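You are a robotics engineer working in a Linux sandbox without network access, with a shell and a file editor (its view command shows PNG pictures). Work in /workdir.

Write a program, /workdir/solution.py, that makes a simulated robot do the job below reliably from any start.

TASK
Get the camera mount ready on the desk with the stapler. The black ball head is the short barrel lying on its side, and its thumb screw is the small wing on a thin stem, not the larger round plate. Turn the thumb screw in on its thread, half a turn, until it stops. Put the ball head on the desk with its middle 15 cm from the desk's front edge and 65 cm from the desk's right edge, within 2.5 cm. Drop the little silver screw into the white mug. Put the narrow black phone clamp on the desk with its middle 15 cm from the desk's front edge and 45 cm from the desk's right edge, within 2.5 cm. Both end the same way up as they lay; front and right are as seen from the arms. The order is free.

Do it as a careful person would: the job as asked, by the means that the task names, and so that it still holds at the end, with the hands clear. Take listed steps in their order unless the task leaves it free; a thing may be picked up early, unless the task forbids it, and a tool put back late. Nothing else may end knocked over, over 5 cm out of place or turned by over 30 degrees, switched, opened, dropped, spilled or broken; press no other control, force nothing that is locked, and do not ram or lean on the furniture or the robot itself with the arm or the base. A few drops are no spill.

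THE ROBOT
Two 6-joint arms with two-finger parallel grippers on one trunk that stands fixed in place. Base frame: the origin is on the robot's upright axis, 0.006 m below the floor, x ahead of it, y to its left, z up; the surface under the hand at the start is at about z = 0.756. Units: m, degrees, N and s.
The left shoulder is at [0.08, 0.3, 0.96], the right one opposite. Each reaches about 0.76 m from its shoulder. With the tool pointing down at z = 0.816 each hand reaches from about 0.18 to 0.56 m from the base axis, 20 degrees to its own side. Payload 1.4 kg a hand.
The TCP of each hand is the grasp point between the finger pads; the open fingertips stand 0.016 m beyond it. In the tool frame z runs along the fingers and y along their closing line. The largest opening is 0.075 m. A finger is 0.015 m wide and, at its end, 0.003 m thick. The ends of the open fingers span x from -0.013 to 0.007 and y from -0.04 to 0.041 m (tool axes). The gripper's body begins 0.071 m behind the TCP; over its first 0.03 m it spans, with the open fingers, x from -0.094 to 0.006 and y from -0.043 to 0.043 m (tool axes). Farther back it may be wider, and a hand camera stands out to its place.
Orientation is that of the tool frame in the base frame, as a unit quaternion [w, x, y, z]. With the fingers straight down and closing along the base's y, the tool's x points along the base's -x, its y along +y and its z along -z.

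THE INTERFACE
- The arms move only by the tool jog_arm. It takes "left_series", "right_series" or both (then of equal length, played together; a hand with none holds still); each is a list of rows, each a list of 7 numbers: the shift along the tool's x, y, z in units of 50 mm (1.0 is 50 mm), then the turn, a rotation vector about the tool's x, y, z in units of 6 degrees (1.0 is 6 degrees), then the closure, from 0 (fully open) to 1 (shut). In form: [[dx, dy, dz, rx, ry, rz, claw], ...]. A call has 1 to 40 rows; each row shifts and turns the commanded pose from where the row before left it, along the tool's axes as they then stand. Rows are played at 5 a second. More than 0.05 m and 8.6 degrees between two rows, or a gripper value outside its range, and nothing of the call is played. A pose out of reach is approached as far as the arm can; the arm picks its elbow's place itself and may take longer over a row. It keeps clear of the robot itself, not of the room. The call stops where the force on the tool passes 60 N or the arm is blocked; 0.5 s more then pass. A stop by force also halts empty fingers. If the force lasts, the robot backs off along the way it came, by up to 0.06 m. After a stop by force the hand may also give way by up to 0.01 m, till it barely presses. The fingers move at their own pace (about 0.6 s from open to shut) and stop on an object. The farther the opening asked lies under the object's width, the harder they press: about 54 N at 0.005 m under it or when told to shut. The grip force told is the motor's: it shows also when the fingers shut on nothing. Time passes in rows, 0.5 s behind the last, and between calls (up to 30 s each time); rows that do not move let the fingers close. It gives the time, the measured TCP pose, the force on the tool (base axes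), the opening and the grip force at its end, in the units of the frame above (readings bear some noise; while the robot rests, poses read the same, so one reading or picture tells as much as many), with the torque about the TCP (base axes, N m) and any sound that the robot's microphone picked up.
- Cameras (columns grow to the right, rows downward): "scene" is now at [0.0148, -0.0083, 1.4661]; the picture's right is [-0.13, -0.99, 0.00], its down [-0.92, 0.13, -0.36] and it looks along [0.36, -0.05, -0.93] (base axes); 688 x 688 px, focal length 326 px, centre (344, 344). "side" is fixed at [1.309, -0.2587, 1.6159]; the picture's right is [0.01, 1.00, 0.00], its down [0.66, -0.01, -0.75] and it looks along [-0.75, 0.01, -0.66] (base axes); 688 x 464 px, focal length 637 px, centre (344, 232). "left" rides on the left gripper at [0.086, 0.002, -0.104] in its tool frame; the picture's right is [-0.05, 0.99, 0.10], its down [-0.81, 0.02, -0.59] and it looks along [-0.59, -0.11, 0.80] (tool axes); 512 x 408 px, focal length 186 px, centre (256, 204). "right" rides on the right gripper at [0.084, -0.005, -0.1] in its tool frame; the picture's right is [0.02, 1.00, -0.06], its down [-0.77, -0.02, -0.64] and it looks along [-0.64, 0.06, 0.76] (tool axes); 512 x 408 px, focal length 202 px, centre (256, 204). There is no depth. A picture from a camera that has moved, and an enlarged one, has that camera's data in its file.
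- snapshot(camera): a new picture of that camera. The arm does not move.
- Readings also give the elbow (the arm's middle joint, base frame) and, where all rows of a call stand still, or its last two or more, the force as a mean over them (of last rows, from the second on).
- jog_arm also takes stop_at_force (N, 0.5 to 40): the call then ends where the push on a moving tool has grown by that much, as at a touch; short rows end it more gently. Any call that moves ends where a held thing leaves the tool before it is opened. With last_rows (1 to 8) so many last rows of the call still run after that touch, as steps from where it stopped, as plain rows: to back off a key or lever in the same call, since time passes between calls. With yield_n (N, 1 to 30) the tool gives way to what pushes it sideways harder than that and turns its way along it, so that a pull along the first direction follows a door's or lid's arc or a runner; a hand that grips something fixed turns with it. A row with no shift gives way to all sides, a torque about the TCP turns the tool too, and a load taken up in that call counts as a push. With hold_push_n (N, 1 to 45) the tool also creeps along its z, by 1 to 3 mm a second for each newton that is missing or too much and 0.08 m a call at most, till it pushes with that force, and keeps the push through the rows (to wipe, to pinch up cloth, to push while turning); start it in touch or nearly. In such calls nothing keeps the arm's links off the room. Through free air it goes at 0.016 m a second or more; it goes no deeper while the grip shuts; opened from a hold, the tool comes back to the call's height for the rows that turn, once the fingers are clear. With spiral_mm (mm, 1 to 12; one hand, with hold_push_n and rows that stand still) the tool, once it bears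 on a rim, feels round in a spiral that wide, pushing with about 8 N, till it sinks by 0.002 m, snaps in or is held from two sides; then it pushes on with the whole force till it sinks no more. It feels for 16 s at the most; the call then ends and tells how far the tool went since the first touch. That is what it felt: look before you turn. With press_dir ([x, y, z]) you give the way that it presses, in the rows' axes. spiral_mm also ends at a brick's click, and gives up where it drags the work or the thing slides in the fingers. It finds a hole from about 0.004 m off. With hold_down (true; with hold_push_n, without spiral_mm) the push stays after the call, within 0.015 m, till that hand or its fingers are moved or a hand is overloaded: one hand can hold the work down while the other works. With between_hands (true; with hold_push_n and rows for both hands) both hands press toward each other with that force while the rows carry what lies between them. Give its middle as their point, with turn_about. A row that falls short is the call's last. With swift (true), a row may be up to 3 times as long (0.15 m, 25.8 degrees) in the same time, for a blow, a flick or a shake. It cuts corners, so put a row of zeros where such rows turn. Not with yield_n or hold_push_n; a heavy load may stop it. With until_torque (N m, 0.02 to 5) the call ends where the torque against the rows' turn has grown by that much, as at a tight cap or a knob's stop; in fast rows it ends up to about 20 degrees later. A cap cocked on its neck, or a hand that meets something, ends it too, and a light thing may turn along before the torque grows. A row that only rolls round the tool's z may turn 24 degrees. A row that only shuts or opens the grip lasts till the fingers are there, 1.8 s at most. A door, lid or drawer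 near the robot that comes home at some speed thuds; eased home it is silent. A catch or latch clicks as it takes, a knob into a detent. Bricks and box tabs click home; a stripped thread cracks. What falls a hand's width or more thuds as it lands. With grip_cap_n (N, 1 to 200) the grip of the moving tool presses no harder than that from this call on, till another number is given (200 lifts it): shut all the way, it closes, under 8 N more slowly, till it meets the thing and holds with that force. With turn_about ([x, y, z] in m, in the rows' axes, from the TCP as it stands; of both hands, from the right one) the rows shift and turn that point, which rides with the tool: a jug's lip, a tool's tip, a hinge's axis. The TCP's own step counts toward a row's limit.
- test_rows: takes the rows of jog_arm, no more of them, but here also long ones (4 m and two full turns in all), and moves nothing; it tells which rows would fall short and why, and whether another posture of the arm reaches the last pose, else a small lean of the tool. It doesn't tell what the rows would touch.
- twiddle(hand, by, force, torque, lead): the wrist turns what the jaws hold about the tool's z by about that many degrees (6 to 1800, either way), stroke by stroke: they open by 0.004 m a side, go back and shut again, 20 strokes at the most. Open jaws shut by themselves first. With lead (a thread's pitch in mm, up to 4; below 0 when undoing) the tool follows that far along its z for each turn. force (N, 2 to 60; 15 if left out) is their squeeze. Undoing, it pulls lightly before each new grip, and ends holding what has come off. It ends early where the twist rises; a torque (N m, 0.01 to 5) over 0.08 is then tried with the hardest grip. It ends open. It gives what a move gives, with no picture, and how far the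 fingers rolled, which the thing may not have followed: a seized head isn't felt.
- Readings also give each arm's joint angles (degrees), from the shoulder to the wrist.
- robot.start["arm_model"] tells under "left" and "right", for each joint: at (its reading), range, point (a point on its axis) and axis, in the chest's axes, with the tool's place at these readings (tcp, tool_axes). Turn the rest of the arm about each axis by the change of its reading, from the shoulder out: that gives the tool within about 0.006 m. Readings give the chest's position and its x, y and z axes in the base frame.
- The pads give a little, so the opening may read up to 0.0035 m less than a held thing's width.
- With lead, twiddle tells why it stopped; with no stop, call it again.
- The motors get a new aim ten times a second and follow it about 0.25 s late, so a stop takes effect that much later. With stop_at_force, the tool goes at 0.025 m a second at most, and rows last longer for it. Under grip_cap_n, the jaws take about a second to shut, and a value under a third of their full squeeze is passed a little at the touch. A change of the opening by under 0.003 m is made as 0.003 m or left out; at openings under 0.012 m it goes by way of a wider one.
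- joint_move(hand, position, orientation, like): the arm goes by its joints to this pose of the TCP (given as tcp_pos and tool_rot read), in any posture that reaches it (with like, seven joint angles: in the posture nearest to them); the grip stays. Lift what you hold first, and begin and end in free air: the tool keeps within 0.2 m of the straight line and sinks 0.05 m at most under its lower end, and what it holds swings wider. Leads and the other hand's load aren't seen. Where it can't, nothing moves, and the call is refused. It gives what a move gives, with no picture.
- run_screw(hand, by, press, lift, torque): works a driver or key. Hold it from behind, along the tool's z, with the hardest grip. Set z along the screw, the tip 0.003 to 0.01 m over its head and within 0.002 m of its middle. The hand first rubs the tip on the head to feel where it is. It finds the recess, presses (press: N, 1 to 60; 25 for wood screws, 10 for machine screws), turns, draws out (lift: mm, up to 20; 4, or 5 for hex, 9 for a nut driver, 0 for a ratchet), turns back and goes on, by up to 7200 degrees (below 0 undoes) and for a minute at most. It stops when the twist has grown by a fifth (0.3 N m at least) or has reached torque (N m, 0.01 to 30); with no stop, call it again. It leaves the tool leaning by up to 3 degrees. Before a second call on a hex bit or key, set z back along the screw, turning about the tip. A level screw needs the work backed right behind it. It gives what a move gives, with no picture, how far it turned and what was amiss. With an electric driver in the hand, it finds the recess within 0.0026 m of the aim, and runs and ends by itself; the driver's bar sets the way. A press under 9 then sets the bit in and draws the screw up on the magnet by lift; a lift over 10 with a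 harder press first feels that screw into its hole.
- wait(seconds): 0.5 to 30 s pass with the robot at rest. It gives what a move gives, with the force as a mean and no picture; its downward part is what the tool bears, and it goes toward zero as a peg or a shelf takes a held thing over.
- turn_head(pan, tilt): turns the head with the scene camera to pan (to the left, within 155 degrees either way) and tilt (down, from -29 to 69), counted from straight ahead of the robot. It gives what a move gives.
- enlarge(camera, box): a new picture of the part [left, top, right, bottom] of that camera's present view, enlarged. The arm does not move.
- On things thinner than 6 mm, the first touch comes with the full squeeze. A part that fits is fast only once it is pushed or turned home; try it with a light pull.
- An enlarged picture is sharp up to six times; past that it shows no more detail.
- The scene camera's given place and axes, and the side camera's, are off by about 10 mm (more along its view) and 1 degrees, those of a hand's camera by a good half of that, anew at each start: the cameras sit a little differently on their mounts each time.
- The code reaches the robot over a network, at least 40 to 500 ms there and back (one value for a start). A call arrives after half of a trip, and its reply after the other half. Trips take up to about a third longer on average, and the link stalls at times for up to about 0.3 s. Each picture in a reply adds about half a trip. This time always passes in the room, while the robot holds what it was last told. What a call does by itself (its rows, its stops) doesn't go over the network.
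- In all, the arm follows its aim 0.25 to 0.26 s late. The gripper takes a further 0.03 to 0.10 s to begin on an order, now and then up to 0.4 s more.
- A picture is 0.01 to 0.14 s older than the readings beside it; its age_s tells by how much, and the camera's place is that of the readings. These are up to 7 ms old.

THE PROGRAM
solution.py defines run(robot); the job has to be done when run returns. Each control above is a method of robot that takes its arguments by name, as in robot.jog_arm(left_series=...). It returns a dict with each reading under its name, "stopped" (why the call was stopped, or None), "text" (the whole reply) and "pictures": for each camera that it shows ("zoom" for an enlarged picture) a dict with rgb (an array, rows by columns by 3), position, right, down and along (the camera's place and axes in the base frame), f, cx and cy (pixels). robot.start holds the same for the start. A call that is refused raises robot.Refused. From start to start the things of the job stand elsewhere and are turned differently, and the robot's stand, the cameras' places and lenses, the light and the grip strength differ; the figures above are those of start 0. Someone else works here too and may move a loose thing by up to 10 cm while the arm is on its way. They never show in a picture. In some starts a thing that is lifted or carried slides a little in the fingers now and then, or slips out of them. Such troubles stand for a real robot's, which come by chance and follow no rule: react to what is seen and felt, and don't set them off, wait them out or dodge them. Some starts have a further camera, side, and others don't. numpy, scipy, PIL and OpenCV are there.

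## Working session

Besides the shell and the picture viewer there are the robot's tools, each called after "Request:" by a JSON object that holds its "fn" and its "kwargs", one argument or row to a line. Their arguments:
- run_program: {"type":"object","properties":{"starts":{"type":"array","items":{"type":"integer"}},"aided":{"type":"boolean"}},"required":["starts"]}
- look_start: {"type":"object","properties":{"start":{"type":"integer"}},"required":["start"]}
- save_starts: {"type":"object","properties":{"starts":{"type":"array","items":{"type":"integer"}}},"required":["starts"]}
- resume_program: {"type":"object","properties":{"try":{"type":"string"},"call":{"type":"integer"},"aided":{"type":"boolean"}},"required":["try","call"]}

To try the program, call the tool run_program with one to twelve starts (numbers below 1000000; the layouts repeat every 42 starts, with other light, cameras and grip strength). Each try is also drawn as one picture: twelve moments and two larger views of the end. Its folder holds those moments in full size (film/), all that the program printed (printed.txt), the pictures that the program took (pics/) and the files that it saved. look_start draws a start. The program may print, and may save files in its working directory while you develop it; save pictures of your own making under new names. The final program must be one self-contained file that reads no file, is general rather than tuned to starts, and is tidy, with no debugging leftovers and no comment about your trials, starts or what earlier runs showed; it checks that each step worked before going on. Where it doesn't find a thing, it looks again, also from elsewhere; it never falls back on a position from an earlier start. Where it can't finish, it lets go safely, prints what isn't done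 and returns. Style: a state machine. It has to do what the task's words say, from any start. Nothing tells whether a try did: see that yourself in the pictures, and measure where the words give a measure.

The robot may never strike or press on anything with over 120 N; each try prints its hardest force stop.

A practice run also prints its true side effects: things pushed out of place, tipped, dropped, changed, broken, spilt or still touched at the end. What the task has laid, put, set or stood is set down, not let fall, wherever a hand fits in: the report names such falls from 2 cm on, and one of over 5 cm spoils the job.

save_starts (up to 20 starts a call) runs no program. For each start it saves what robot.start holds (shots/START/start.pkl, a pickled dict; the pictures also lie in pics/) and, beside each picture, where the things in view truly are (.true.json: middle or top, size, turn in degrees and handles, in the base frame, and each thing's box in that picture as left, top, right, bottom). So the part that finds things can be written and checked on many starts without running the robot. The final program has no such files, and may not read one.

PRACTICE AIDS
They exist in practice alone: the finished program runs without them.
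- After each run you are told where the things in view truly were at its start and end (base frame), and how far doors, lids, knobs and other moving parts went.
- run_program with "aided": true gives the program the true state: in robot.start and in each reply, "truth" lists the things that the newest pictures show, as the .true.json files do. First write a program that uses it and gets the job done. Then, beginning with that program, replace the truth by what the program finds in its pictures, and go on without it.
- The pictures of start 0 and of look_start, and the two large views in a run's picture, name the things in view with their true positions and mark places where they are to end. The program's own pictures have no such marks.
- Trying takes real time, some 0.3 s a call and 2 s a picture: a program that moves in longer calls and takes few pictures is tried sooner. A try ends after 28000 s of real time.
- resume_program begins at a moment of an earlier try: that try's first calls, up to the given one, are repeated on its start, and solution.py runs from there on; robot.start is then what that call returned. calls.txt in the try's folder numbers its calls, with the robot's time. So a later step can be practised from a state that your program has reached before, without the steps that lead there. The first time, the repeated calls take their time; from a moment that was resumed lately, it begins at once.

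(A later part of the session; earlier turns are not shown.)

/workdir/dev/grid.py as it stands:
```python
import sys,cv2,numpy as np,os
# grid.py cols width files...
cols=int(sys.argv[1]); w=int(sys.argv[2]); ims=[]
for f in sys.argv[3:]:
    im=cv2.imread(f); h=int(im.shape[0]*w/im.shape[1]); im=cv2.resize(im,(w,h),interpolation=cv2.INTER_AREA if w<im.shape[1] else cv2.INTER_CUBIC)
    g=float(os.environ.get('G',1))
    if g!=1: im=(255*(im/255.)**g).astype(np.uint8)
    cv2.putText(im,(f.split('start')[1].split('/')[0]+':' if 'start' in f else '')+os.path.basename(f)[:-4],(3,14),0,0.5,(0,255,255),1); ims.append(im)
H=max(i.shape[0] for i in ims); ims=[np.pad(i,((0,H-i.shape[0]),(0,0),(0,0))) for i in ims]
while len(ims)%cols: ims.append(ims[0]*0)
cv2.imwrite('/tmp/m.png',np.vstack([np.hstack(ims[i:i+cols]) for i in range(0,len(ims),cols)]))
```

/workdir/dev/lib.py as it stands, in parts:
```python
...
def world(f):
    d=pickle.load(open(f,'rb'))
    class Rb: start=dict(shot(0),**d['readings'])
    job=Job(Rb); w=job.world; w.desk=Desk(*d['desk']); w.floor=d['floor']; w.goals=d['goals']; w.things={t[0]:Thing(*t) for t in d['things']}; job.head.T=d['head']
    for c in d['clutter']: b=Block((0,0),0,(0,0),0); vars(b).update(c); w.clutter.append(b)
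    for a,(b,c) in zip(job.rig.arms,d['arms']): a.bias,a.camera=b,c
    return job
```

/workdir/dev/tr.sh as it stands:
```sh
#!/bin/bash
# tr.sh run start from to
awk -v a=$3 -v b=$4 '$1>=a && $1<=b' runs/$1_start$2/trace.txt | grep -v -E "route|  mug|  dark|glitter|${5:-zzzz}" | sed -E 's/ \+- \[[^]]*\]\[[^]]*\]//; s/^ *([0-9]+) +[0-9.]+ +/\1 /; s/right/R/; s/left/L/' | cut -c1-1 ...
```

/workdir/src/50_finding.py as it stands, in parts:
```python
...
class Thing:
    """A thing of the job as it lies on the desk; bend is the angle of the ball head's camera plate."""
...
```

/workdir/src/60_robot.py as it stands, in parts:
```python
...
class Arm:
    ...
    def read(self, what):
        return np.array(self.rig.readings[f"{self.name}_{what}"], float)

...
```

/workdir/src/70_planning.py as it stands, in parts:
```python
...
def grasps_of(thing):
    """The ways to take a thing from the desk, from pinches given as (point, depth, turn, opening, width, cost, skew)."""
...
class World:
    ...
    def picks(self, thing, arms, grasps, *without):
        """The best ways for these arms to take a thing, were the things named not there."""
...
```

Request:
{"fn": "run_program", "kwargs": {
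  "starts": [26,25,23,35,37,38,39,40,41],
  "aided": true
}}

```text
start 26: the program ran to its end; ended at 432 s after 243 calls; force stops 0; side effects: none; picture: runs/017_start26/film.png
truly, at the start (base frame, m): camera ball head middle [0.476, 0.009, 0.763], turned -78.0 degrees; ball head thumb screw middle [0.473, 0.037, 0.763], turned to 0.0 degrees (shut 0.0, open 180.0); front right desk top [0.502, -0.116, 0.745], turned -94.0 degrees; furniture screw middle [0.319, -0.281, 0.751], turned 176.0 degrees; mug middle [0.499, -0.278, 0.79], turned 121.0 degrees; phone clamp middle [0.676, -0.503, 0.759], turned -126.0 degrees; ball head camera plate middle [0.503, -0.006, 0.763], turned to -0.0 degrees (shut 0.0, open 120.0)
truly, at the end (base frame, m): camera ball head middle [0.367, -0.057, 0.763], turned -46.0 degrees; front right desk top [0.502, -0.116, 0.745], turned -94.0 degrees; furniture screw middle [0.517, -0.309, 0.756], turned -123.0 degrees; mug middle [0.499, -0.278, 0.79], turned 121.0 degrees; phone clamp middle [0.339, -0.265, 0.759], turned -75.0 degrees
truly, parts that move: ball head thumb screw turns from 0 (shut) to 180 (open) degrees: 0 at the start, 0 to 180 on the way, 180 at the end; ball head camera plate turns from 0 (shut) to 120 (open) degrees: -0 at the start, -0 to 2.9 on the way, 2.9 at the end; stapler arm turns from 0 (shut) to 7 (open) degrees: 0 at the start, 0 to 0 on the way, 0 at the end; phone stand cradle turns from 0 (shut) to 50 (open) degrees: 0 at the start, 0 to 0 on the way, 0 at the end; clamp jaw slides from 0 (shut) to 32 (open) mm: -0 at the start, -0 to -0 on the way, -0 at the end; staple magazine turns from 0 (shut) to 6 (open) degrees: -0 at the start, -0 to -0 on the way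, -0 at the end

start 25: the program ran to its end; ended at 320 s after 200 calls; force stops 0; side effects: none; picture: runs/017_start25/film.png
truly, at the start (base frame, m): camera ball head middle [0.567, -0.114, 0.77], turned -83.0 degrees; front right desk top [0.509, -0.172, 0.753], turned -93.0 degrees; furniture screw middle [0.344, -0.287, 0.759], turned -130.0 degrees; mug middle [0.487, -0.414, 0.798], turned 175.0 degrees; phone clamp middle [0.697, -0.268, 0.766], turned 111.0 degrees; ball head camera plate middle [0.593, -0.13, 0.77], turned to -0.0 degrees (shut 0.0, open 120.0)
truly, at the end (base frame, m): camera ball head middle [0.376, -0.116, 0.77], turned -61.0 degrees; front right desk top [0.509, -0.172, 0.753], turned -93.0 degrees; furniture screw middle [0.513, -0.434, 0.765], turned 103.0 degrees; mug middle [0.487, -0.414, 0.798], turned 175.0 degrees; phone clamp middle [0.371, -0.324, 0.766], turned 59.0 degrees; clamp jaw middle [0.338, -0.305, 0.763], slid to -0.0 (shut 0.0, open 0.032)
truly, parts that move: ball head camera plate turns from 0 (shut) to 120 (open) degrees: -0 at the start, -0 to 0.5 on the way, 0.5 at the end; ball head thumb screw turns from 0 (shut) to 180 (open) degrees: 0 at the start, 0 to 180 on the way, 180 at the end; stapler arm turns from 0 (shut) to 7 (open) degrees: 0 at the start, 0 to 0 on the way, 0 at the end; staple magazine turns from 0 (shut) to 6 (open) degrees: -0 at the start, -0 to -0 on the way, -0 at the end; clamp jaw slides from 0 (shut) to 32 (open) mm: -0 at the start, -0 to -0 on the way, -0 at the end; phone stand cradle turns from 0 (shut) to 50 (open) degrees: 0 at the start, 0 to 0 on the way, 0 at the end

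start 23: the program ran to its end; ended at 375 s after 195 calls; force stops 0; side effects: none; picture: runs/017_start23/film.png
truly, at the start (base frame, m): camera ball head middle [0.453, 0.011, 0.765], turned -78.0 degrees; ball head thumb screw middle [0.45, 0.039, 0.765], turned to 0.0 degrees (shut 0.0, open 180.0); front right desk top [0.494, -0.156, 0.748], turned -91.0 degrees; furniture screw middle [0.294, -0.21, 0.754], turned -143.0 degrees; mug middle [0.567, -0.285, 0.799], turned -50.0 degrees; phone clamp middle [0.728, -0.391, 0.761], turned -35.0 degrees; stapler arm middle [0.658, 0.175, 0.79], turned to 0.0 degrees (shut 0.0, open 7.0); staple magazine middle [0.657, 0.177, 0.769], turned to -0.0 degrees (shut 0.0, open 6.0); stapler middle [0.657, 0.176, 0.761], turned -65.0 degrees; ball head camera plate middle [0.481, -0.003, 0.765], turned to -0.0 degrees (shut 0.0, open 120.0); clamp jaw middle [0.75, -0.36, 0.758], slid to -0.0 (shut 0.0, open 0.032); phone stand cradle middle [0.702, 0.056, 0.785], turned to 0.0 degrees (shut 0.0, open 50.0); phone stand middle [0.697, 0.053, 0.758], turned -80.0 degrees
truly, at the end (base frame, m): camera ball head middle [0.357, -0.109, 0.765], turned -60.0 degrees; ball head thumb screw middle [0.345, -0.083, 0.765], turned to 180.0 degrees (shut 0.0, open 180.0); front right desk top [0.494, -0.156, 0.748], turned -91.0 degrees; mug middle [0.567, -0.285, 0.799], turned -50.0 degrees; phone clamp middle [0.355, -0.31, 0.761], turned 23.0 degrees
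truly, parts that move: ball head thumb screw turns from 0 (shut) to 180 (open) degrees: 0 at the start, 0 to 180 on the way, 180 at the end; stapler arm turns from 0 (shut) to 7 (open) degrees: 0 at the start, 0 to 0 on the way, 0 at the end; staple magazine turns from 0 (shut) to 6 (open) degrees: -0 at the start, -0 to -0 on the way, -0 at the end; ball head camera plate turns from 0 (shut) to 120 (open) degrees: -0 at the start, -0 to 0.7 on the way, 0.7 at the end; clamp jaw slides from 0 (shut) to 32 (open) mm: -0 at the start, -0 to -0 on the way, -0 at the end; phone stand cradle turns from 0 (shut) to 50 (open) degrees: 0 at the start, 0 to 0 on the way, 0 at the end

start 35: the program ran to its end; ended at 357 s after 203 calls; force stops 0; side effects: none; picture: runs/017_start35/film.png
truly, at the start (base frame, m): camera ball head middle [0.492, 0.017, 0.76], turned -95.0 degrees; ball head thumb screw middle [0.496, 0.045, 0.76], turned to 0.0 degrees (shut 0.0, open 180.0); front right desk top [0.444, -0.103, 0.743], turned -95.0 degrees; mug middle [0.563, -0.35, 0.793], turned -44.0 degrees; phone clamp middle [0.589, -0.225, 0.756], turned -135.0 degrees; ball head camera plate middle [0.513, -0.005, 0.76], turned to -0.0 degrees (shut 0.0, open 120.0); stapler arm middle [0.615, 0.094, 0.785], turned to 0.0 degrees (shut 0.0, open 7.0)
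truly, at the end (base frame, m): camera ball head middle [0.312, -0.047, 0.76], turned -30.0 degrees; ball head thumb screw middle [0.289, -0.031, 0.76], turned to 180.0 degrees (shut 0.0, open 180.0); front right desk top [0.444, -0.103, 0.743], turned -95.0 degrees; mug middle [0.563, -0.35, 0.793], turned -44.0 degrees; phone clamp middle [0.299, -0.241, 0.756], turned 121.0 degrees
truly, parts that move: ball head thumb screw turns from 0 (shut) to 180 (open) degrees: 0 at the start, 0 to 180 on the way, 180 at the end; ball head camera plate turns from 0 (shut) to 120 (open) degrees: -0 at the start, -0 to 1 on the way, 1 at the end; stapler arm turns from 0 (shut) to 7 (open) degrees: 0 at the start, 0 to 0 on the way, 0 at the end; staple magazine turns from 0 (shut) to 6 (open) degrees: -0 at the start, -0 to -0 on the way, -0 at the end; phone stand cradle turns from 0 (shut) to 50 (open) degrees: 0 at the start, 0 to 0 on the way, 0 at the end; clamp jaw slides from 0 (shut) to 32 (open) mm: -0 at the start, -0 to -0 on the way, -0 at the end
take_to_goal: the thing is not where it was

start 37: the program ran to its end; ended at 519 s after 284 calls; force stops 0; side effects: none; picture: runs/017_start37/film.png
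truly, at the start (base frame, m): camera ball head middle [0.306, 0.053, 0.768], turned -102.0 degrees; front right desk top [0.447, -0.109, 0.751], turned -91.0 degrees; furniture screw middle [0.291, -0.332, 0.757], turned -119.0 degrees; mug middle [0.406, -0.074, 0.8], turned 62.0 degrees; phone clamp middle [0.592, -0.207, 0.764], turned -119.0 degrees; clamp jaw middle [0.625, -0.225, 0.762], slid to -0.0 (shut 0.0, open 0.032); stapler arm middle [0.635, 0.196, 0.793], turned to 0.0 degrees (shut 0.0, open 7.0); staple magazine middle [0.634, 0.198, 0.772], turned to -0.0 degrees (shut 0.0, open 6.0); stapler middle [0.634, 0.197, 0.764], turned -56.0 degrees; ball head camera plate middle [0.325, 0.029, 0.768], turned to -0.0 degrees (shut 0.0, open 120.0); phone stand cradle middle [0.669, 0.086, 0.788], turned to 0.0 degrees (shut 0.0, open 50.0); phone stand middle [0.665, 0.083, 0.761], turned -85.0 degrees
truly, at the end (base frame, m): camera ball head middle [0.309, -0.054, 0.769], turned -151.0 degrees; front right desk top [0.447, -0.109, 0.751], turned -91.0 degrees; mug middle [0.406, -0.074, 0.8], turned 62.0 degrees; phone clamp middle [0.299, -0.26, 0.764], turned -30.0 degrees
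truly, parts that move: clamp jaw slides from 0 (shut) to 32 (open) mm: -0 at the start, -0 to -0 on the way, -0 at the end; stapler arm turns from 0 (shut) to 7 (open) degrees: 0 at the start, 0 to 0 on the way, 0 at the end; staple magazine turns from 0 (shut) to 6 (open) degrees: -0 at the start, -0 to -0 on the way, -0 at the end; ball head camera plate turns from 0 (shut) to 120 (open) degrees: -0 at the start, -0 to 1 on the way, 1 at the end; phone stand cradle turns from 0 (shut) to 50 (open) degrees: 0 at the start, 0 to 0 on the way, 0 at the end; ball head thumb screw turns from 0 (shut) to 180 (open) degrees: 0 at the start, 0 to 180 on the way, 180 at the end
pinch_wing: the thing is not where it was

start 38: the program ran to its end; ended at 381 s after 204 calls; force stops 0; side effects: none; picture: runs/017_start38/film.png
truly, at the start (base frame, m): camera ball head middle [0.551, 0.032, 0.774], turned -104.0 degrees; ball head thumb screw middle [0.56, 0.058, 0.774], turned to 0.0 degrees (shut 0.0, open 180.0); front right desk top [0.506, -0.049, 0.757], turned -90.0 degrees; furniture screw middle [0.365, -0.064, 0.763], turned 76.0 degrees; mug middle [0.575, -0.156, 0.806], turned -46.0 degrees; phone clamp middle [0.717, -0.221, 0.77], turned -170.0 degrees; stapler arm middle [0.608, 0.21, 0.799], turned to 0.0 degrees (shut 0.0, open 7.0); staple magazine middle [0.606, 0.212, 0.778], turned to -0.0 degrees (shut 0.0, open 6.0); stapler middle [0.607, 0.211, 0.77], turned -37.0 degrees; clamp jaw middle [0.724, -0.259, 0.768], slid to -0.0 (shut 0.0, open 0.032); ball head camera plate middle [0.569, 0.007, 0.774], turned to -0.0 degrees (shut 0.0, open 120.0); phone stand cradle middle [0.718, 0.156, 0.794], turned to 0.0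 degrees (shut 0.0, open 50.0); phone stand middle [0.714, 0.153, 0.767], turned -81.0 degrees
truly, at the end (base frame, m): camera ball head middle [0.369, -0.004, 0.774], turned -45.0 degrees; ball head thumb screw middle [0.351, 0.018, 0.774], turned to 180.0 degrees (shut 0.0, open 180.0); front right desk top [0.506, -0.049, 0.757], turned -90.0 degrees; mug middle [0.575, -0.156, 0.806], turned -46.0 degrees; phone clamp middle [0.363, -0.195, 0.77], turned -166.0 degrees
truly, parts that move: ball head thumb screw turns from 0 (shut) to 180 (open) degrees: 0 at the start, 0 to 180 on the way, 180 at the end; stapler arm turns from 0 (shut) to 7 (open) degrees: 0 at the start, 0 to 0 on the way, 0 at the end; staple magazine turns from 0 (shut) to 6 (open) degrees: -0 at the start, -0 to -0 on the way, -0 at the end; clamp jaw slides from 0 (shut) to 32 (open) mm: -0 at the start, -0 to -0 on the way, -0 at the end; ball head camera plate turns from 0 (shut) to 120 (open) degrees: -0 at the start, -0 to 0.5 on the way, 0.5 at the end; phone stand cradle turns from 0 (shut) to 50 (open) degrees: 0 at the start, 0 to 0 on the way, 0 at the end

start 39: the program ran to its end; ended at 326 s after 200 calls; force stops 0; side effects: none; picture: runs/017_start39/film.png
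truly, at the start (base frame, m): camera ball head middle [0.281, 0.054, 0.76], turned -85.0 degrees; ball head thumb screw middle [0.281, 0.082, 0.76], turned to 0.0 degrees (shut 0.0, open 180.0); front right desk top [0.47, -0.084, 0.742], turned -90.0 degrees; mug middle [0.476, -0.151, 0.793], turned -168.0 degrees; phone clamp middle [0.634, -0.211, 0.756], turned 75.0 degrees; ball head camera plate middle [0.306, 0.037, 0.76], turned to -0.0 degrees (shut 0.0, open 120.0); stapler arm middle [0.567, 0.129, 0.785], turned to 0.0 degrees (shut 0.0, open 7.0); stapler middle [0.568, 0.13, 0.756], turned -123.0 degrees
truly, at the end (base frame, m): camera ball head middle [0.225, -0.015, 0.76], turned -20.0 degrees; ball head thumb screw middle [0.199, -0.003, 0.76], turned to 0.0 degrees (shut 0.0, open 180.0); front right desk top [0.47, -0.084, 0.742], turned -90.0 degrees; mug middle [0.476, -0.151, 0.793], turned -168.0 degrees; phone clamp middle [0.333, -0.24, 0.756], turned 59.0 degrees
truly, parts that move: ball head thumb screw turns from 0 (shut) to 180 (open) degrees: 0 at the start, 0 to 0 on the way, 0 at the end; ball head camera plate turns from 0 (shut) to 120 (open) degrees: -0 at the start, -0 to 21.5 on the way, 21.5 at the end; stapler arm turns from 0 (shut) to 7 (open) degrees: 0 at the start, 0 to 0 on the way, 0 at the end; phone stand cradle turns from 0 (shut) to 50 (open) degrees: 0 at the start, 0 to 0 on the way, 0 at the end; clamp jaw slides from 0 (shut) to 32 (open) mm: -0 at the start, -0 to -0 on the way, -0 at the end; staple magazine turns from 0 (shut) to 6 (open) degrees: -0 at the start, -0 to -0 on the way, -0 at the end
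take_ball_head: the thing is not where it was
take_ball_head: the fingers did not close on the ball head
take_ball_head: the ball head cannot be reached
take_ball_head: the ball head cannot be reached
take_ball_head: the ball head cannot be reached
take_ball_head: the ball head cannot be reached
take_to_goal: the ball head cannot be reached
take_to_goal: the ball head cannot be reached
take_to_goal: the ball head cannot be reached
take_to_goal: the ball head cannot be reached
take_to_goal: the ball head cannot be reached
take_to_goal: the ball head cannot be reached
Not done: the thumb screw is not turned in to its stop.
Not done: the ball head is not in its place.

start 40: the program ran to its end; ended at 358 s after 194 calls; force stops 0; side effects: none; picture: runs/017_start40/film.png
truly, at the start (base frame, m): camera ball head middle [0.477, 0.113, 0.77], turned -108.0 degrees; ball head thumb screw middle [0.488, 0.139, 0.77], turned to 0.0 degrees (shut 0.0, open 180.0); front right desk top [0.533, -0.072, 0.753], turned -91.0 degrees; furniture screw middle [0.355, -0.214, 0.759], turned -136.0 degrees; mug middle [0.543, -0.083, 0.804], turned 45.0 degrees; phone clamp middle [0.665, -0.249, 0.766], turned -34.0 degrees; ball head camera plate middle [0.494, 0.087, 0.77], turned to -0.0 degrees (shut 0.0, open 120.0); stapler arm middle [0.634, 0.17, 0.795], turned to 0.0 degrees (shut 0.0, open 7.0); staple magazine middle [0.635, 0.173, 0.774], turned to -0.0 degrees (shut 0.0, open 6.0); stapler middle [0.634, 0.172, 0.766], turned -107.0 degrees; clamp jaw middle [0.686, -0.217, 0.764], slid to -0.0 (shut 0.0, open 0.032); phone stand cradle middle [0.753, 0.133, 0.79], turned to 0.0 degrees (shut 0.0, open 50.0); phone stand middle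 [0.749, 0.13, 0.763], turned -77.0 degrees
truly, at the end (base frame, m): camera ball head middle [0.394, -0.026, 0.77], turned -46.0 degrees; ball head thumb screw middle [0.376, -0.004, 0.77], turned to 180.0 degrees (shut 0.0, open 180.0); front right desk top [0.533, -0.072, 0.753], turned -91.0 degrees; mug middle [0.543, -0.083, 0.804], turned 45.0 degrees; phone clamp middle [0.388, -0.236, 0.766], turned 15.0 degrees
truly, parts that move: ball head thumb screw turns from 0 (shut) to 180 (open) degrees: 0 at the start, 0 to 180 on the way, 180 at the end; ball head camera plate turns from 0 (shut) to 120 (open) degrees: -0 at the start, -0 to 6 on the way, 5.7 at the end; stapler arm turns from 0 (shut) to 7 (open) degrees: 0 at the start, 0 to 0 on the way, 0 at the end; staple magazine turns from 0 (shut) to 6 (open) degrees: -0 at the start, -0 to -0 on the way, -0 at the end; clamp jaw slides from 0 (shut) to 32 (open) mm: -0 at the start, -0 to -0 on the way, -0 at the end; phone stand cradle turns from 0 (shut) to 50 (open) degrees: 0 at the start, 0 to 0 on the way, 0 at the end

start 41: the program ran to its end; ended at 362 s after 202 calls; force stops 0; side effects: none; picture: runs/017_start41/film.png
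truly, at the start (base frame, m): camera ball head middle [0.596, -0.053, 0.773], turned -109.0 degrees; ball head thumb screw middle [0.608, -0.028, 0.773], turned to 0.0 degrees (shut 0.0, open 180.0); front right desk top [0.495, -0.11, 0.755], turned -97.0 degrees; furniture screw middle [0.335, -0.195, 0.761], turned 166.0 degrees; mug middle [0.652, -0.188, 0.801], turned 99.0 degrees; phone clamp middle [0.573, -0.443, 0.769], turned 145.0 degrees; clamp jaw middle [0.552, -0.474, 0.766], slid to -0.0 (shut 0.0, open 0.032); ball head camera plate middle [0.612, -0.08, 0.773], turned to -0.0 degrees (shut 0.0, open 120.0); stapler arm middle [0.763, 0.114, 0.798], turned to 0.0 degrees (shut 0.0, open 7.0); staple magazine middle [0.762, 0.117, 0.777], turned to -0.0 degrees (shut 0.0, open 6.0); stapler middle [0.763, 0.116, 0.768], turned -63.0 degrees
truly, at the end (base frame, m): camera ball head middle [0.362, -0.05, 0.773], turned -45.0 degrees; ball head thumb screw middle [0.344, -0.028, 0.773], turned to 180.0 degrees (shut 0.0, open 180.0); front right desk top [0.495, -0.11, 0.755], turned -97.0 degrees; mug middle [0.652, -0.188, 0.801], turned 99.0 degrees; phone clamp middle [0.338, -0.233, 0.769], turned -169.0 degrees
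truly, parts that move: ball head thumb screw turns from 0 (shut) to 180 (open) degrees: 0 at the start, 0 to 180 on the way, 180 at the end; clamp jaw slides from 0 (shut) to 32 (open) mm: -0 at the start, -0 to -0 on the way, -0 at the end; ball head camera plate turns from 0 (shut) to 120 (open) degrees: -0 at the start, -0 to 0.4 on the way, 0.2 at the end; stapler arm turns from 0 (shut) to 7 (open) degrees: 0 at the start, 0 to 0 on the way, 0 at the end; staple magazine turns from 0 (shut) to 6 (open) degrees: -0 at the start, -0 to -0 on the way, -0 at the end; phone stand cradle turns from 0 (shut) to 50 (open) degrees: 0 at the start, 0 to 0 on the way, 0 at the end
```

```bash
cd /workdir && grep -E "TROUBLE|== take_ball" runs/017_start3[79]/trace.txt | cut -c1-100 | head -9; dev/tr.sh 017 39 80 135 "grip" | cut -c1-170 | head -60
```

```text
runs/017_start37/trace.txt: 79  136.5 == take_ball_head cpu 24 real 141 
runs/017_start37/trace.txt:103  190.6 TROUBLE adopt the thing is not where it was
runs/017_start37/trace.txt:126  231.2 == take_ball_head cpu 37 real 231 
runs/017_start39/trace.txt: 80  124.9 == take_ball_head cpu 24 real 132 
runs/017_start39/trace.txt: 83  142.1 TROUBLE adopt the thing is not where it was
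runs/017_start39/trace.txt: 88  151.1 == take_ball_head cpu 31 real 162 
runs/017_start39/trace.txt: 98  175.7 TROUBLE call joint_move was refused: it found no way there; no
runs/017_start39/trace.txt: 99  176.6 TROUBLE call joint_move was refused: it found no way there; no
runs/017_start39/trace.txt:100  177.5 TROUBLE call joint_move was refused: it found no way there; no
80 things ball head [-45 90] clamp [300 27] False clutter 2
80 == look_around cpu 24 real 132 
80 == take_ball_head cpu 24 real 132 
80 take ball head R margin 9 cost 1.5 [-25 0 5] [0 -2 0]
82 ~ camera ball head [0.246, 0.004, 0.76] -1.0 0
82 ~ ball head camera plate 2.2
83 ~ camera ball head [0.237, -0.004, 0.76] -10.0 0
83 ~ ball head camera plate 11.1
83 sight R [-16.2 16.2 -1.7][3.5 5.0 -0.1] q0.20 sw0 False
83 TROUBLE adopt the thing is not where it was
83 == recover cpu 26 real 140 
84 ~ camera ball head [0.225, -0.015, 0.76] -18.0 0
84 == choose cpu 26 real 147 ['mug', 'screw']
88 things ball head [-101 21] clamp [300 27] False clutter 2
88 == look_around cpu 31 real 162 
88 == take_ball_head cpu 31 real 162 
88 take ball head L margin 2 cost 6.9 [-19 -0 4] [180 -46 0]
89 ~ ball head camera plate 21.3
91 sight L [3.2 8.2 -6.5][2.0 0.1 -1.6] q0.79 sw2 True
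93 settle L n2 [-0.3 -0.2 -1.4][0.1 -0.1 0.2] lead [3 -3 5] F [-0 -1 -3]
94 sight L [4.8 9.6 -7.7][2.2 0.1 -1.5] q0.75 sw1 True
97 settle L n2 [0.2 -0.2 0.6][-0.2 0.1 -0.1] lead [2 -2 -1] F [-1 2 1]
98 TEXT L hand out of reach, approached as far as the arm can: row 5 (row 5: the arm would meet the robot's body; short by 0.005 m
98 TROUBLE call joint_move was refused: it found no way there; nothing moved
99 TEXT L hand out of reach, approached as far as the arm can: row 1 (row 1: the arm would meet the robot's body; short by 0.004 m
99 TROUBLE call joint_move was refused: it found no way there; nothing moved
100 TEXT L hand out of reach, approached as far as the arm can: row 1 (row 1: the arm would meet the robot's body; short by 0.004 
100 TROUBLE call joint_move was refused: it found no way there; nothing moved
101 TEXT L hand out of reach, approached as far as the arm can: row 1 (row 1: the arm would meet the robot's body; short by 0.004 
101 TROUBLE call joint_move was refused: it found no way there; nothing moved
102 TEXT L hand out of reach, approached as far as the arm can: row 1 (row 1: the arm would meet the robot's body; short by 0.004 
102 TROUBLE call joint_move was refused: it found no way there; nothing moved
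103 TEXT L hand out of reach, approached as far as the arm can: row 1 (row 1: the arm would meet the robot's body; short by 0.004 
103 TROUBLE call joint_move was refused: it found no way there; nothing moved
104 TEXT L hand out of reach, approached as far as the arm can: row 1 (row 1: the arm would meet the robot's body; short by 0.004 
104 TROUBLE call joint_move was refused: it found no way there; nothing moved
105 TEXT L hand out of reach, approached as far as the arm can: row 1 (row 1: the arm would meet the robot's body; short by 0.004 
105 TROUBLE call joint_move was refused: it found no way there; nothing moved
105 settle L n8 [1.5 5.3 5.0][-0.2 -0.2 0.1] lead [0 0 0] F [-2 2 2]
107 TROUBLE take the fingers did not close on the ball head
107 == recover cpu 33 real 183 
109 == choose cpu 34 real 190 ['mug', 'screw']
113 things ball head [-102 22] clamp [300 27] False clutter 2
113 == look_around cpu 39 real 202 
113 == take_ball_head cpu 39 real 202 
113 TROUBLE take_ball_head the ball head cannot be reached
113 == recover cpu 39 real 202 
113 == choose cpu 39 real 202 ['mug', 'screw']
117 things ball head [-102 22] clamp [300 27] False clutter 2
117 == look_around cpu 45 real 214 
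117 == take_to_goal cpu 45 real 214 
117 take clamp R margin 26 cost 4.0 [33 13 30] [-90 -27 0]
120 sight R [-1.4 -6.2 -1.3][1.1 3.4 -3.0] q0.89 sw0 True
124 settle R n4 [0.1 0.3 -0.5][-0.0 -0.1 -0.2] lead [2 -1 -2] F [-13 -0 0]
125 sight R [-1.6 -5.7 -1.7][1.0 3.0 -3.4] q0.87 sw0 True
131 settle R n5 [1.3 0.5 1.3][0.1 -0.4 -0.0] lead [-1 -2 -6] F [2 0 1]
```

View /workdir/runs/017_start39/film.png

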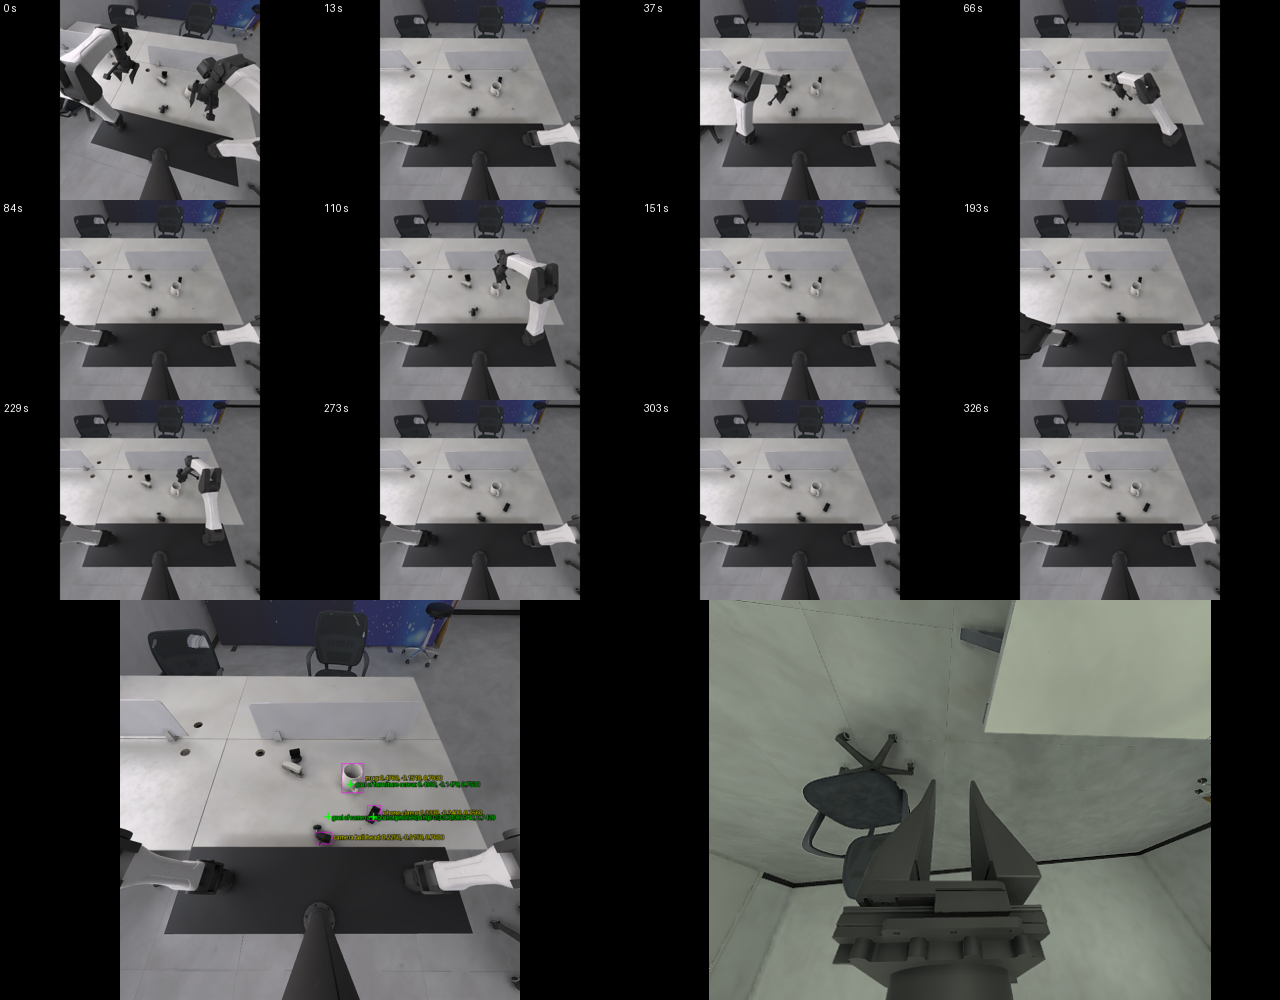

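```bash
cd /workdir && awk '$1>=80 && $1<=89' runs/017_start39/trace.txt | sed 's/  */ /g' | cut -c1-220; sed -n 80,86p runs/017_start39/calls.txt; ls runs/017_start39/pics | grep png | sed -n '95,112p' | tr '\n' ' '; grep -B3 "TROUBLE adopt" runs/015_start2[359]/trace.txt runs/017_start35/trace.txt | grep "~" | cut -c1-140
```

```text
 80 124.9 glitter q0.02 turn 320 [415 385 748]
 80 124.9 things ball head [-45 90] clamp [300 27] False clutter 2
 80 124.9 == look_around cpu 24 real 132 
 80 124.9 == take_ball_head cpu 24 real 132 
 80 124.9 take ball head right margin 9 cost 1.5 [-25 0 5] [0 -2 0]
 80 124.9 route right [-88 290 1000 1 15 -0] [-86 279 993 -18 14 -0] [-22 193 919 -50 9 -0] [61 397 906 -51 2 0] [61 403 810 -57 2 0] 0.6s
 82 142.1 ~ camera ball head [0.246, 0.004, 0.76] -1.0 0
 82 142.1 ~ ball head camera plate 2.2
 83 142.1 ~ camera ball head [0.237, -0.004, 0.76] -10.0 0
 83 142.1 ~ ball head camera plate 11.1
 83 142.1 sight right [-16.2 16.2 -1.7][3.5 5.0 -0.1] +- [2.6 2.1 2.3][2.2 2.1 1.5] q0.20 sw0 False
 83 142.1 TROUBLE adopt the thing is not where it was
 83 142.1 == recover cpu 26 real 140 
 83 142.1 route right [61 403 817 -56 2 0] [61 402 898 -56 1 0] [12 187 939 -50 9 0] [-79 251 990 -31 13 0] [-88 290 1000 0 15 0] 0.6s
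 84 151.1 ~ camera ball head [0.225, -0.015, 0.76] -18.0 0
 84 151.1 == choose cpu 26 real 147 ['mug', 'screw']
 86 151.1 mug [494 -146 743] turn 192 s1.087 q0.83
 87 151.1 dark ball head [224 -15 760] turn 73 s0.993 bend 21 q0.68
 88 151.1 dark clamp [626 -209 743] turn 165 s1.001 bend 0 q0.87
 88 151.1 things ball head [-101 21] clamp [300 27] False clutter 2
 88 151.1 == look_around cpu 31 real 162 
 88 151.1 == take_ball_head cpu 31 real 162 
 88 151.1 take ball head left margin 2 cost 6.9 [-19 -0 4] [180 -46 0]
 88 151.1 route left [88 289 1001 -0 15 0] [78 226 977 -15 22 0] [6 200 935 -36 30 0] [-56 324 903 -41 35 0] [-59 337 809 -48 46 0] 0.6s
 89 165.7 ~ ball head camera plate 21.3
80 131.5 s enlarge
81 140.7 s jog_arm
82 142.1 s jog_arm
83 142.2 s enlarge
84 151.1 s jog_arm
85 151.2 s snapshot
86 152.3 s enlarge
runs/015_start23/trace.txt-376  742.9       ~ camera ball head [0.432, -0.055, 0.765] -1.0 0
runs/015_start23/trace.txt-377  742.9       ~ camera ball head [0.458, -0.081, 0.765] 47.0 0
runs/015_start25/trace.txt- 82  137.3       ~ camera ball head [0.615, -0.078, 0.77] -156.0 0
runs/015_start29/trace.txt- 76  139.2       ~ camera ball head [0.506, -0.043, 0.777] -103.0 0
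runs/017_start35/trace.txt-165  284.5       ~ phone clamp [0.62, -0.27, 0.756] -124.0 0
```

```bash
cd /workdir && ls runs/017_start39/pics/*.png | awk -F/ '{print $NF}' | tr '\n' ' ' | cut -c1-900; python dev/grid.py 3 440 runs/017_start39/fits/0{83,91,94}_sight.jpg; grep "~ camera ball head" runs/015_start23/trace.txt | awk '$1>=360 && $1<=385' | tail -5
```

```text
000_left.png 000_right.png 000_scene.png 000_side.png 006_scene.png 007_scene.png 008_scene.png 009_zoom.png 010_zoom.png 011_zoom.png 013_zoom.png 029_zoom.png 031_zoom.png 049_zoom.png 051_zoom.png 054_scene.png 055_scene.png 056_zoom.png 057_zoom.png 058_zoom.png 060_zoom.png 063_zoom.png 072_zoom.png 081_zoom.png 090_scene.png 091_zoom.png 092_zoom.png 093_zoom.png 094_zoom.png 095_zoom.png 096_zoom.png 097_zoom.png 098_zoom.png 102_zoom.png 105_scene.png 106_zoom.png 107_zoom.png 108_zoom.png 112_zoom.png 115_zoom.png 141_scene.png 142_zoom.png 143_zoom.png 144_zoom.png 145_scene.png 146_zoom.png 147_zoom.png 148_zoom.png 152_zoom.png 157_zoom.png 175_zoom.png 177_zoom.png 188_scene.png 189_zoom.png 190_zoom.png 191_zoom.png 192_scene.png 193_zoom.png 194_zoom.png 195_zoom.png 196_scene.png 197_zoom.png 198_zoom.png 199_zoom.png 200_scene.png 201_zoom.png 202_zoom.png 203_zoom.png 2
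365  713.4       ~ camera ball head [0.405, -0.018, 0.766] -46.0 1
366  714.5       ~ camera ball head [0.408, -0.015, 0.766] -46.0 2
368  716.9       ~ camera ball head [0.402, -0.021, 0.765] -46.0 1
376  742.9       ~ camera ball head [0.432, -0.055, 0.765] -1.0 0
377  742.9       ~ camera ball head [0.458, -0.081, 0.765] 47.0 0
```

View /tmp/m.png

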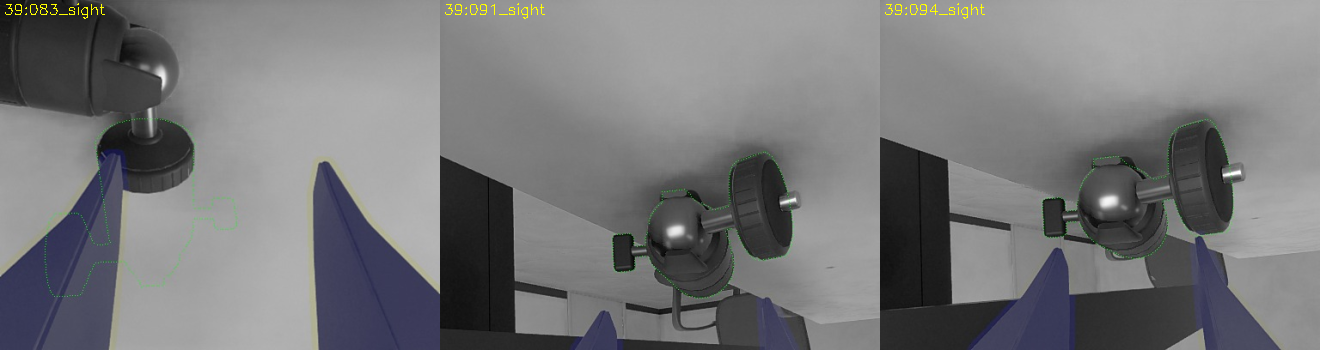

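```bash
cd /workdir && cat > dev/map.py <<'E'
exec(open('/workdir/dev/lib.py').read())
job=world(sorted(glob.glob('runs/017_start39/fits/*_world.pkl'))[0]); w=job.world; w.things={}; w.clutter=[]
for a in job.rig.arms: a.bias=np.zeros(6)
name=sys.argv[1]; xs=eval(sys.argv[2]); ys=eval(sys.argv[3]); turns={'ball head':range(0,360,30),'clamp':range(0,180,30),'screw':(0,)}[name]
g=grasps_of(Thing(name,w.floor,0,0,0)); print(name,len(g))
for x in xs:
    for y in ys:
        o=[]
        for t in turns:
            th=Thing(name,w.floor,x,y,t); w.things={name:th}
            ps=w.picks(th,job.rig.arms,g); o.append(f"{1000*max([p.margin for p in ps],default=0):3.0f}")
        print(x,f'{y:5.2f}',' '.join(o),end='\n' if name!='screw' else ' |',flush=True)
    print()
E
(python dev/map.py "ball head" "(.21,.24,.28)" "(-.3,-.15,0,.15)" > /tmp/m1.txt &  python dev/map.py clamp "(.21,.24)" "(-.45,-.3,-.15,0)" > /tmp/m2.txt; python dev/map.py screw "(.19,.21,.24)" "(-.45,-.38,-.3,-.22,-.15,0)" >> /tmp/m2.txt; wait); cat /tmp/m1.txt /tmp/m2.txt
```

```text
ball head 210
0.21 -0.30   0   0   0   0  23  25  25  30  19   0   0   0
0.21 -0.15   0   0   0   0  23  30  30  34  19   0   0   0
0.21  0.00   0   0   0   0  23  30  30  34  19   0   0   0
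0.21  0.15   0   0   0   0  23  30  30  30  19   0   0   0

0.24 -0.30   0   6  12  21  37  34  34  37  38  19  12   0
0.24 -0.15   9  13  13  21  37  34  34  37  38  19  13   7
0.24  0.00   4  13  13  21  38  34  34  37  38  19  13  13
0.24  0.15   9   7  13  21  38  34  32  32  34  19  13  13

0.28 -0.30   7  12  33  41  41  40  40  41  41  41  27  11
0.28 -0.15  21  29  32  40  41  40  40  41  41  41  32  18
0.28  0.00  12  29  33  41  41  41  40  41  41  41  32  29
0.28  0.15  18  18  33  41  41  41  37  37  41  34  31  29

clamp 3570
0.21 -0.45  48  55  48  49  54  42
0.21 -0.30  33  51  45  36  50  53
0.21 -0.15  42  51  49  47  49  51
0.21  0.00  42  45  48  47  49  45

0.24 -0.45  60  60  50  56  60  60
0.24 -0.30  60  60  60  49  60  60
0.24 -0.15  60  60  60  51  60  60
0.24  0.00  60  60  52  51  53  60

screw 504
0.19 -0.45  20 |0.19 -0.38  11 |0.19 -0.30   4 |0.19 -0.22  11 |0.19 -0.15  11 |0.19  0.00  11 |
0.21 -0.45  35 |0.21 -0.38  33 |0.21 -0.30  24 |0.21 -0.22  33 |0.21 -0.15  33 |0.21  0.00  33 |
0.24 -0.45  48 |0.24 -0.38  43 |0.24 -0.30  43 |0.24 -0.22  46 |0.24 -0.15  46 |0.24  0.00  43 |
```

```bash
cd /workdir && dev/tr.sh 017 37 79 104 "grip|settle" | cut -c1-170; grep route runs/017_start37/trace.txt | awk '$1>=95 && $1<=101' | cut -c1-200; python dev/grid.py 2 500 runs/017_start37/fits/103_sight.jpg runs/017_start37/fits/099_seat.jpg
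```

```text
79 things ball head [-0 111] clamp [300 46] False clutter 2
79 == look_around cpu 24 real 141 
79 == take_ball_head cpu 24 real 141 
79 take ball head R margin 16 cost 1.0 [-25 0 5] [0 -7 0]
82 sight R [4.3 -10.9 -5.9][-3.3 0.9 2.1] q0.92 sw-0 True
85 sight R [5.3 -12.1 -6.9][-3.3 0.8 1.9] q0.94 sw0 True
95 ~ camera ball head [0.307, 0.056, 0.788] -103.0 0
96 seat [1.0 0.0 0.2][-0.4 -1.1 0.4] q0.86 w34.3
96 == present cpu 26 real 165 
97 ~ camera ball head [0.353, 0.156, 0.791] -82.0 40
98 seat [0.1 -0.0 -0.4][-0.3 -0.3 -0.1] q0.88 w34.3
99 ~ camera ball head [0.358, 0.162, 0.8] -80.0 41
100 ~ camera ball head [0.358, 0.162, 0.804] -81.0 42
100 == pinch_wing cpu 27 real 174 
103 sight L [-1.3 -4.7 7.3][-0.5 -0.6 -0.5] q0.64 sw-0 False
103 TROUBLE adopt the thing is not where it was
103 == recover cpu 30 real 184 
104 == set_down cpu 30 real 192 
 96  174.9   route right [58 424 795 -71 7 0] [58 488 790 -71 7 0] [58 522 801 -62 7 22] [59 529 811 -57 6 43] [59 530 817 -54 6 43] 0.9s
100  183.6   route left [88 287 1001 0 15 0] [78 246 990 17 13 0] [38 189 937 50 -3 0] [-12 288 911 107 -40 1] [-15 300 870 115 -48 1] 0.8s[ WARN:0@0.013] global loadsave.cpp:275 findDecoder imread_('runs/017_start37/fits/099_seat.jpg'): can't open/read file: check file path/integrity
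Traceback (most recent call last):
  File "/workdir/dev/grid.py", line 5, in <module>
    im=cv2.imread(f); h=int(im.shape[0]*w/im.shape[1]); im=cv2.resize(im,(w,h),interpolation=cv2.INTER_AREA if w<im.shape[1] else cv2.INTER_CUBIC)
                            ^^^^^^^^
AttributeError: 'NoneType' object has no attribute 'shape'
```

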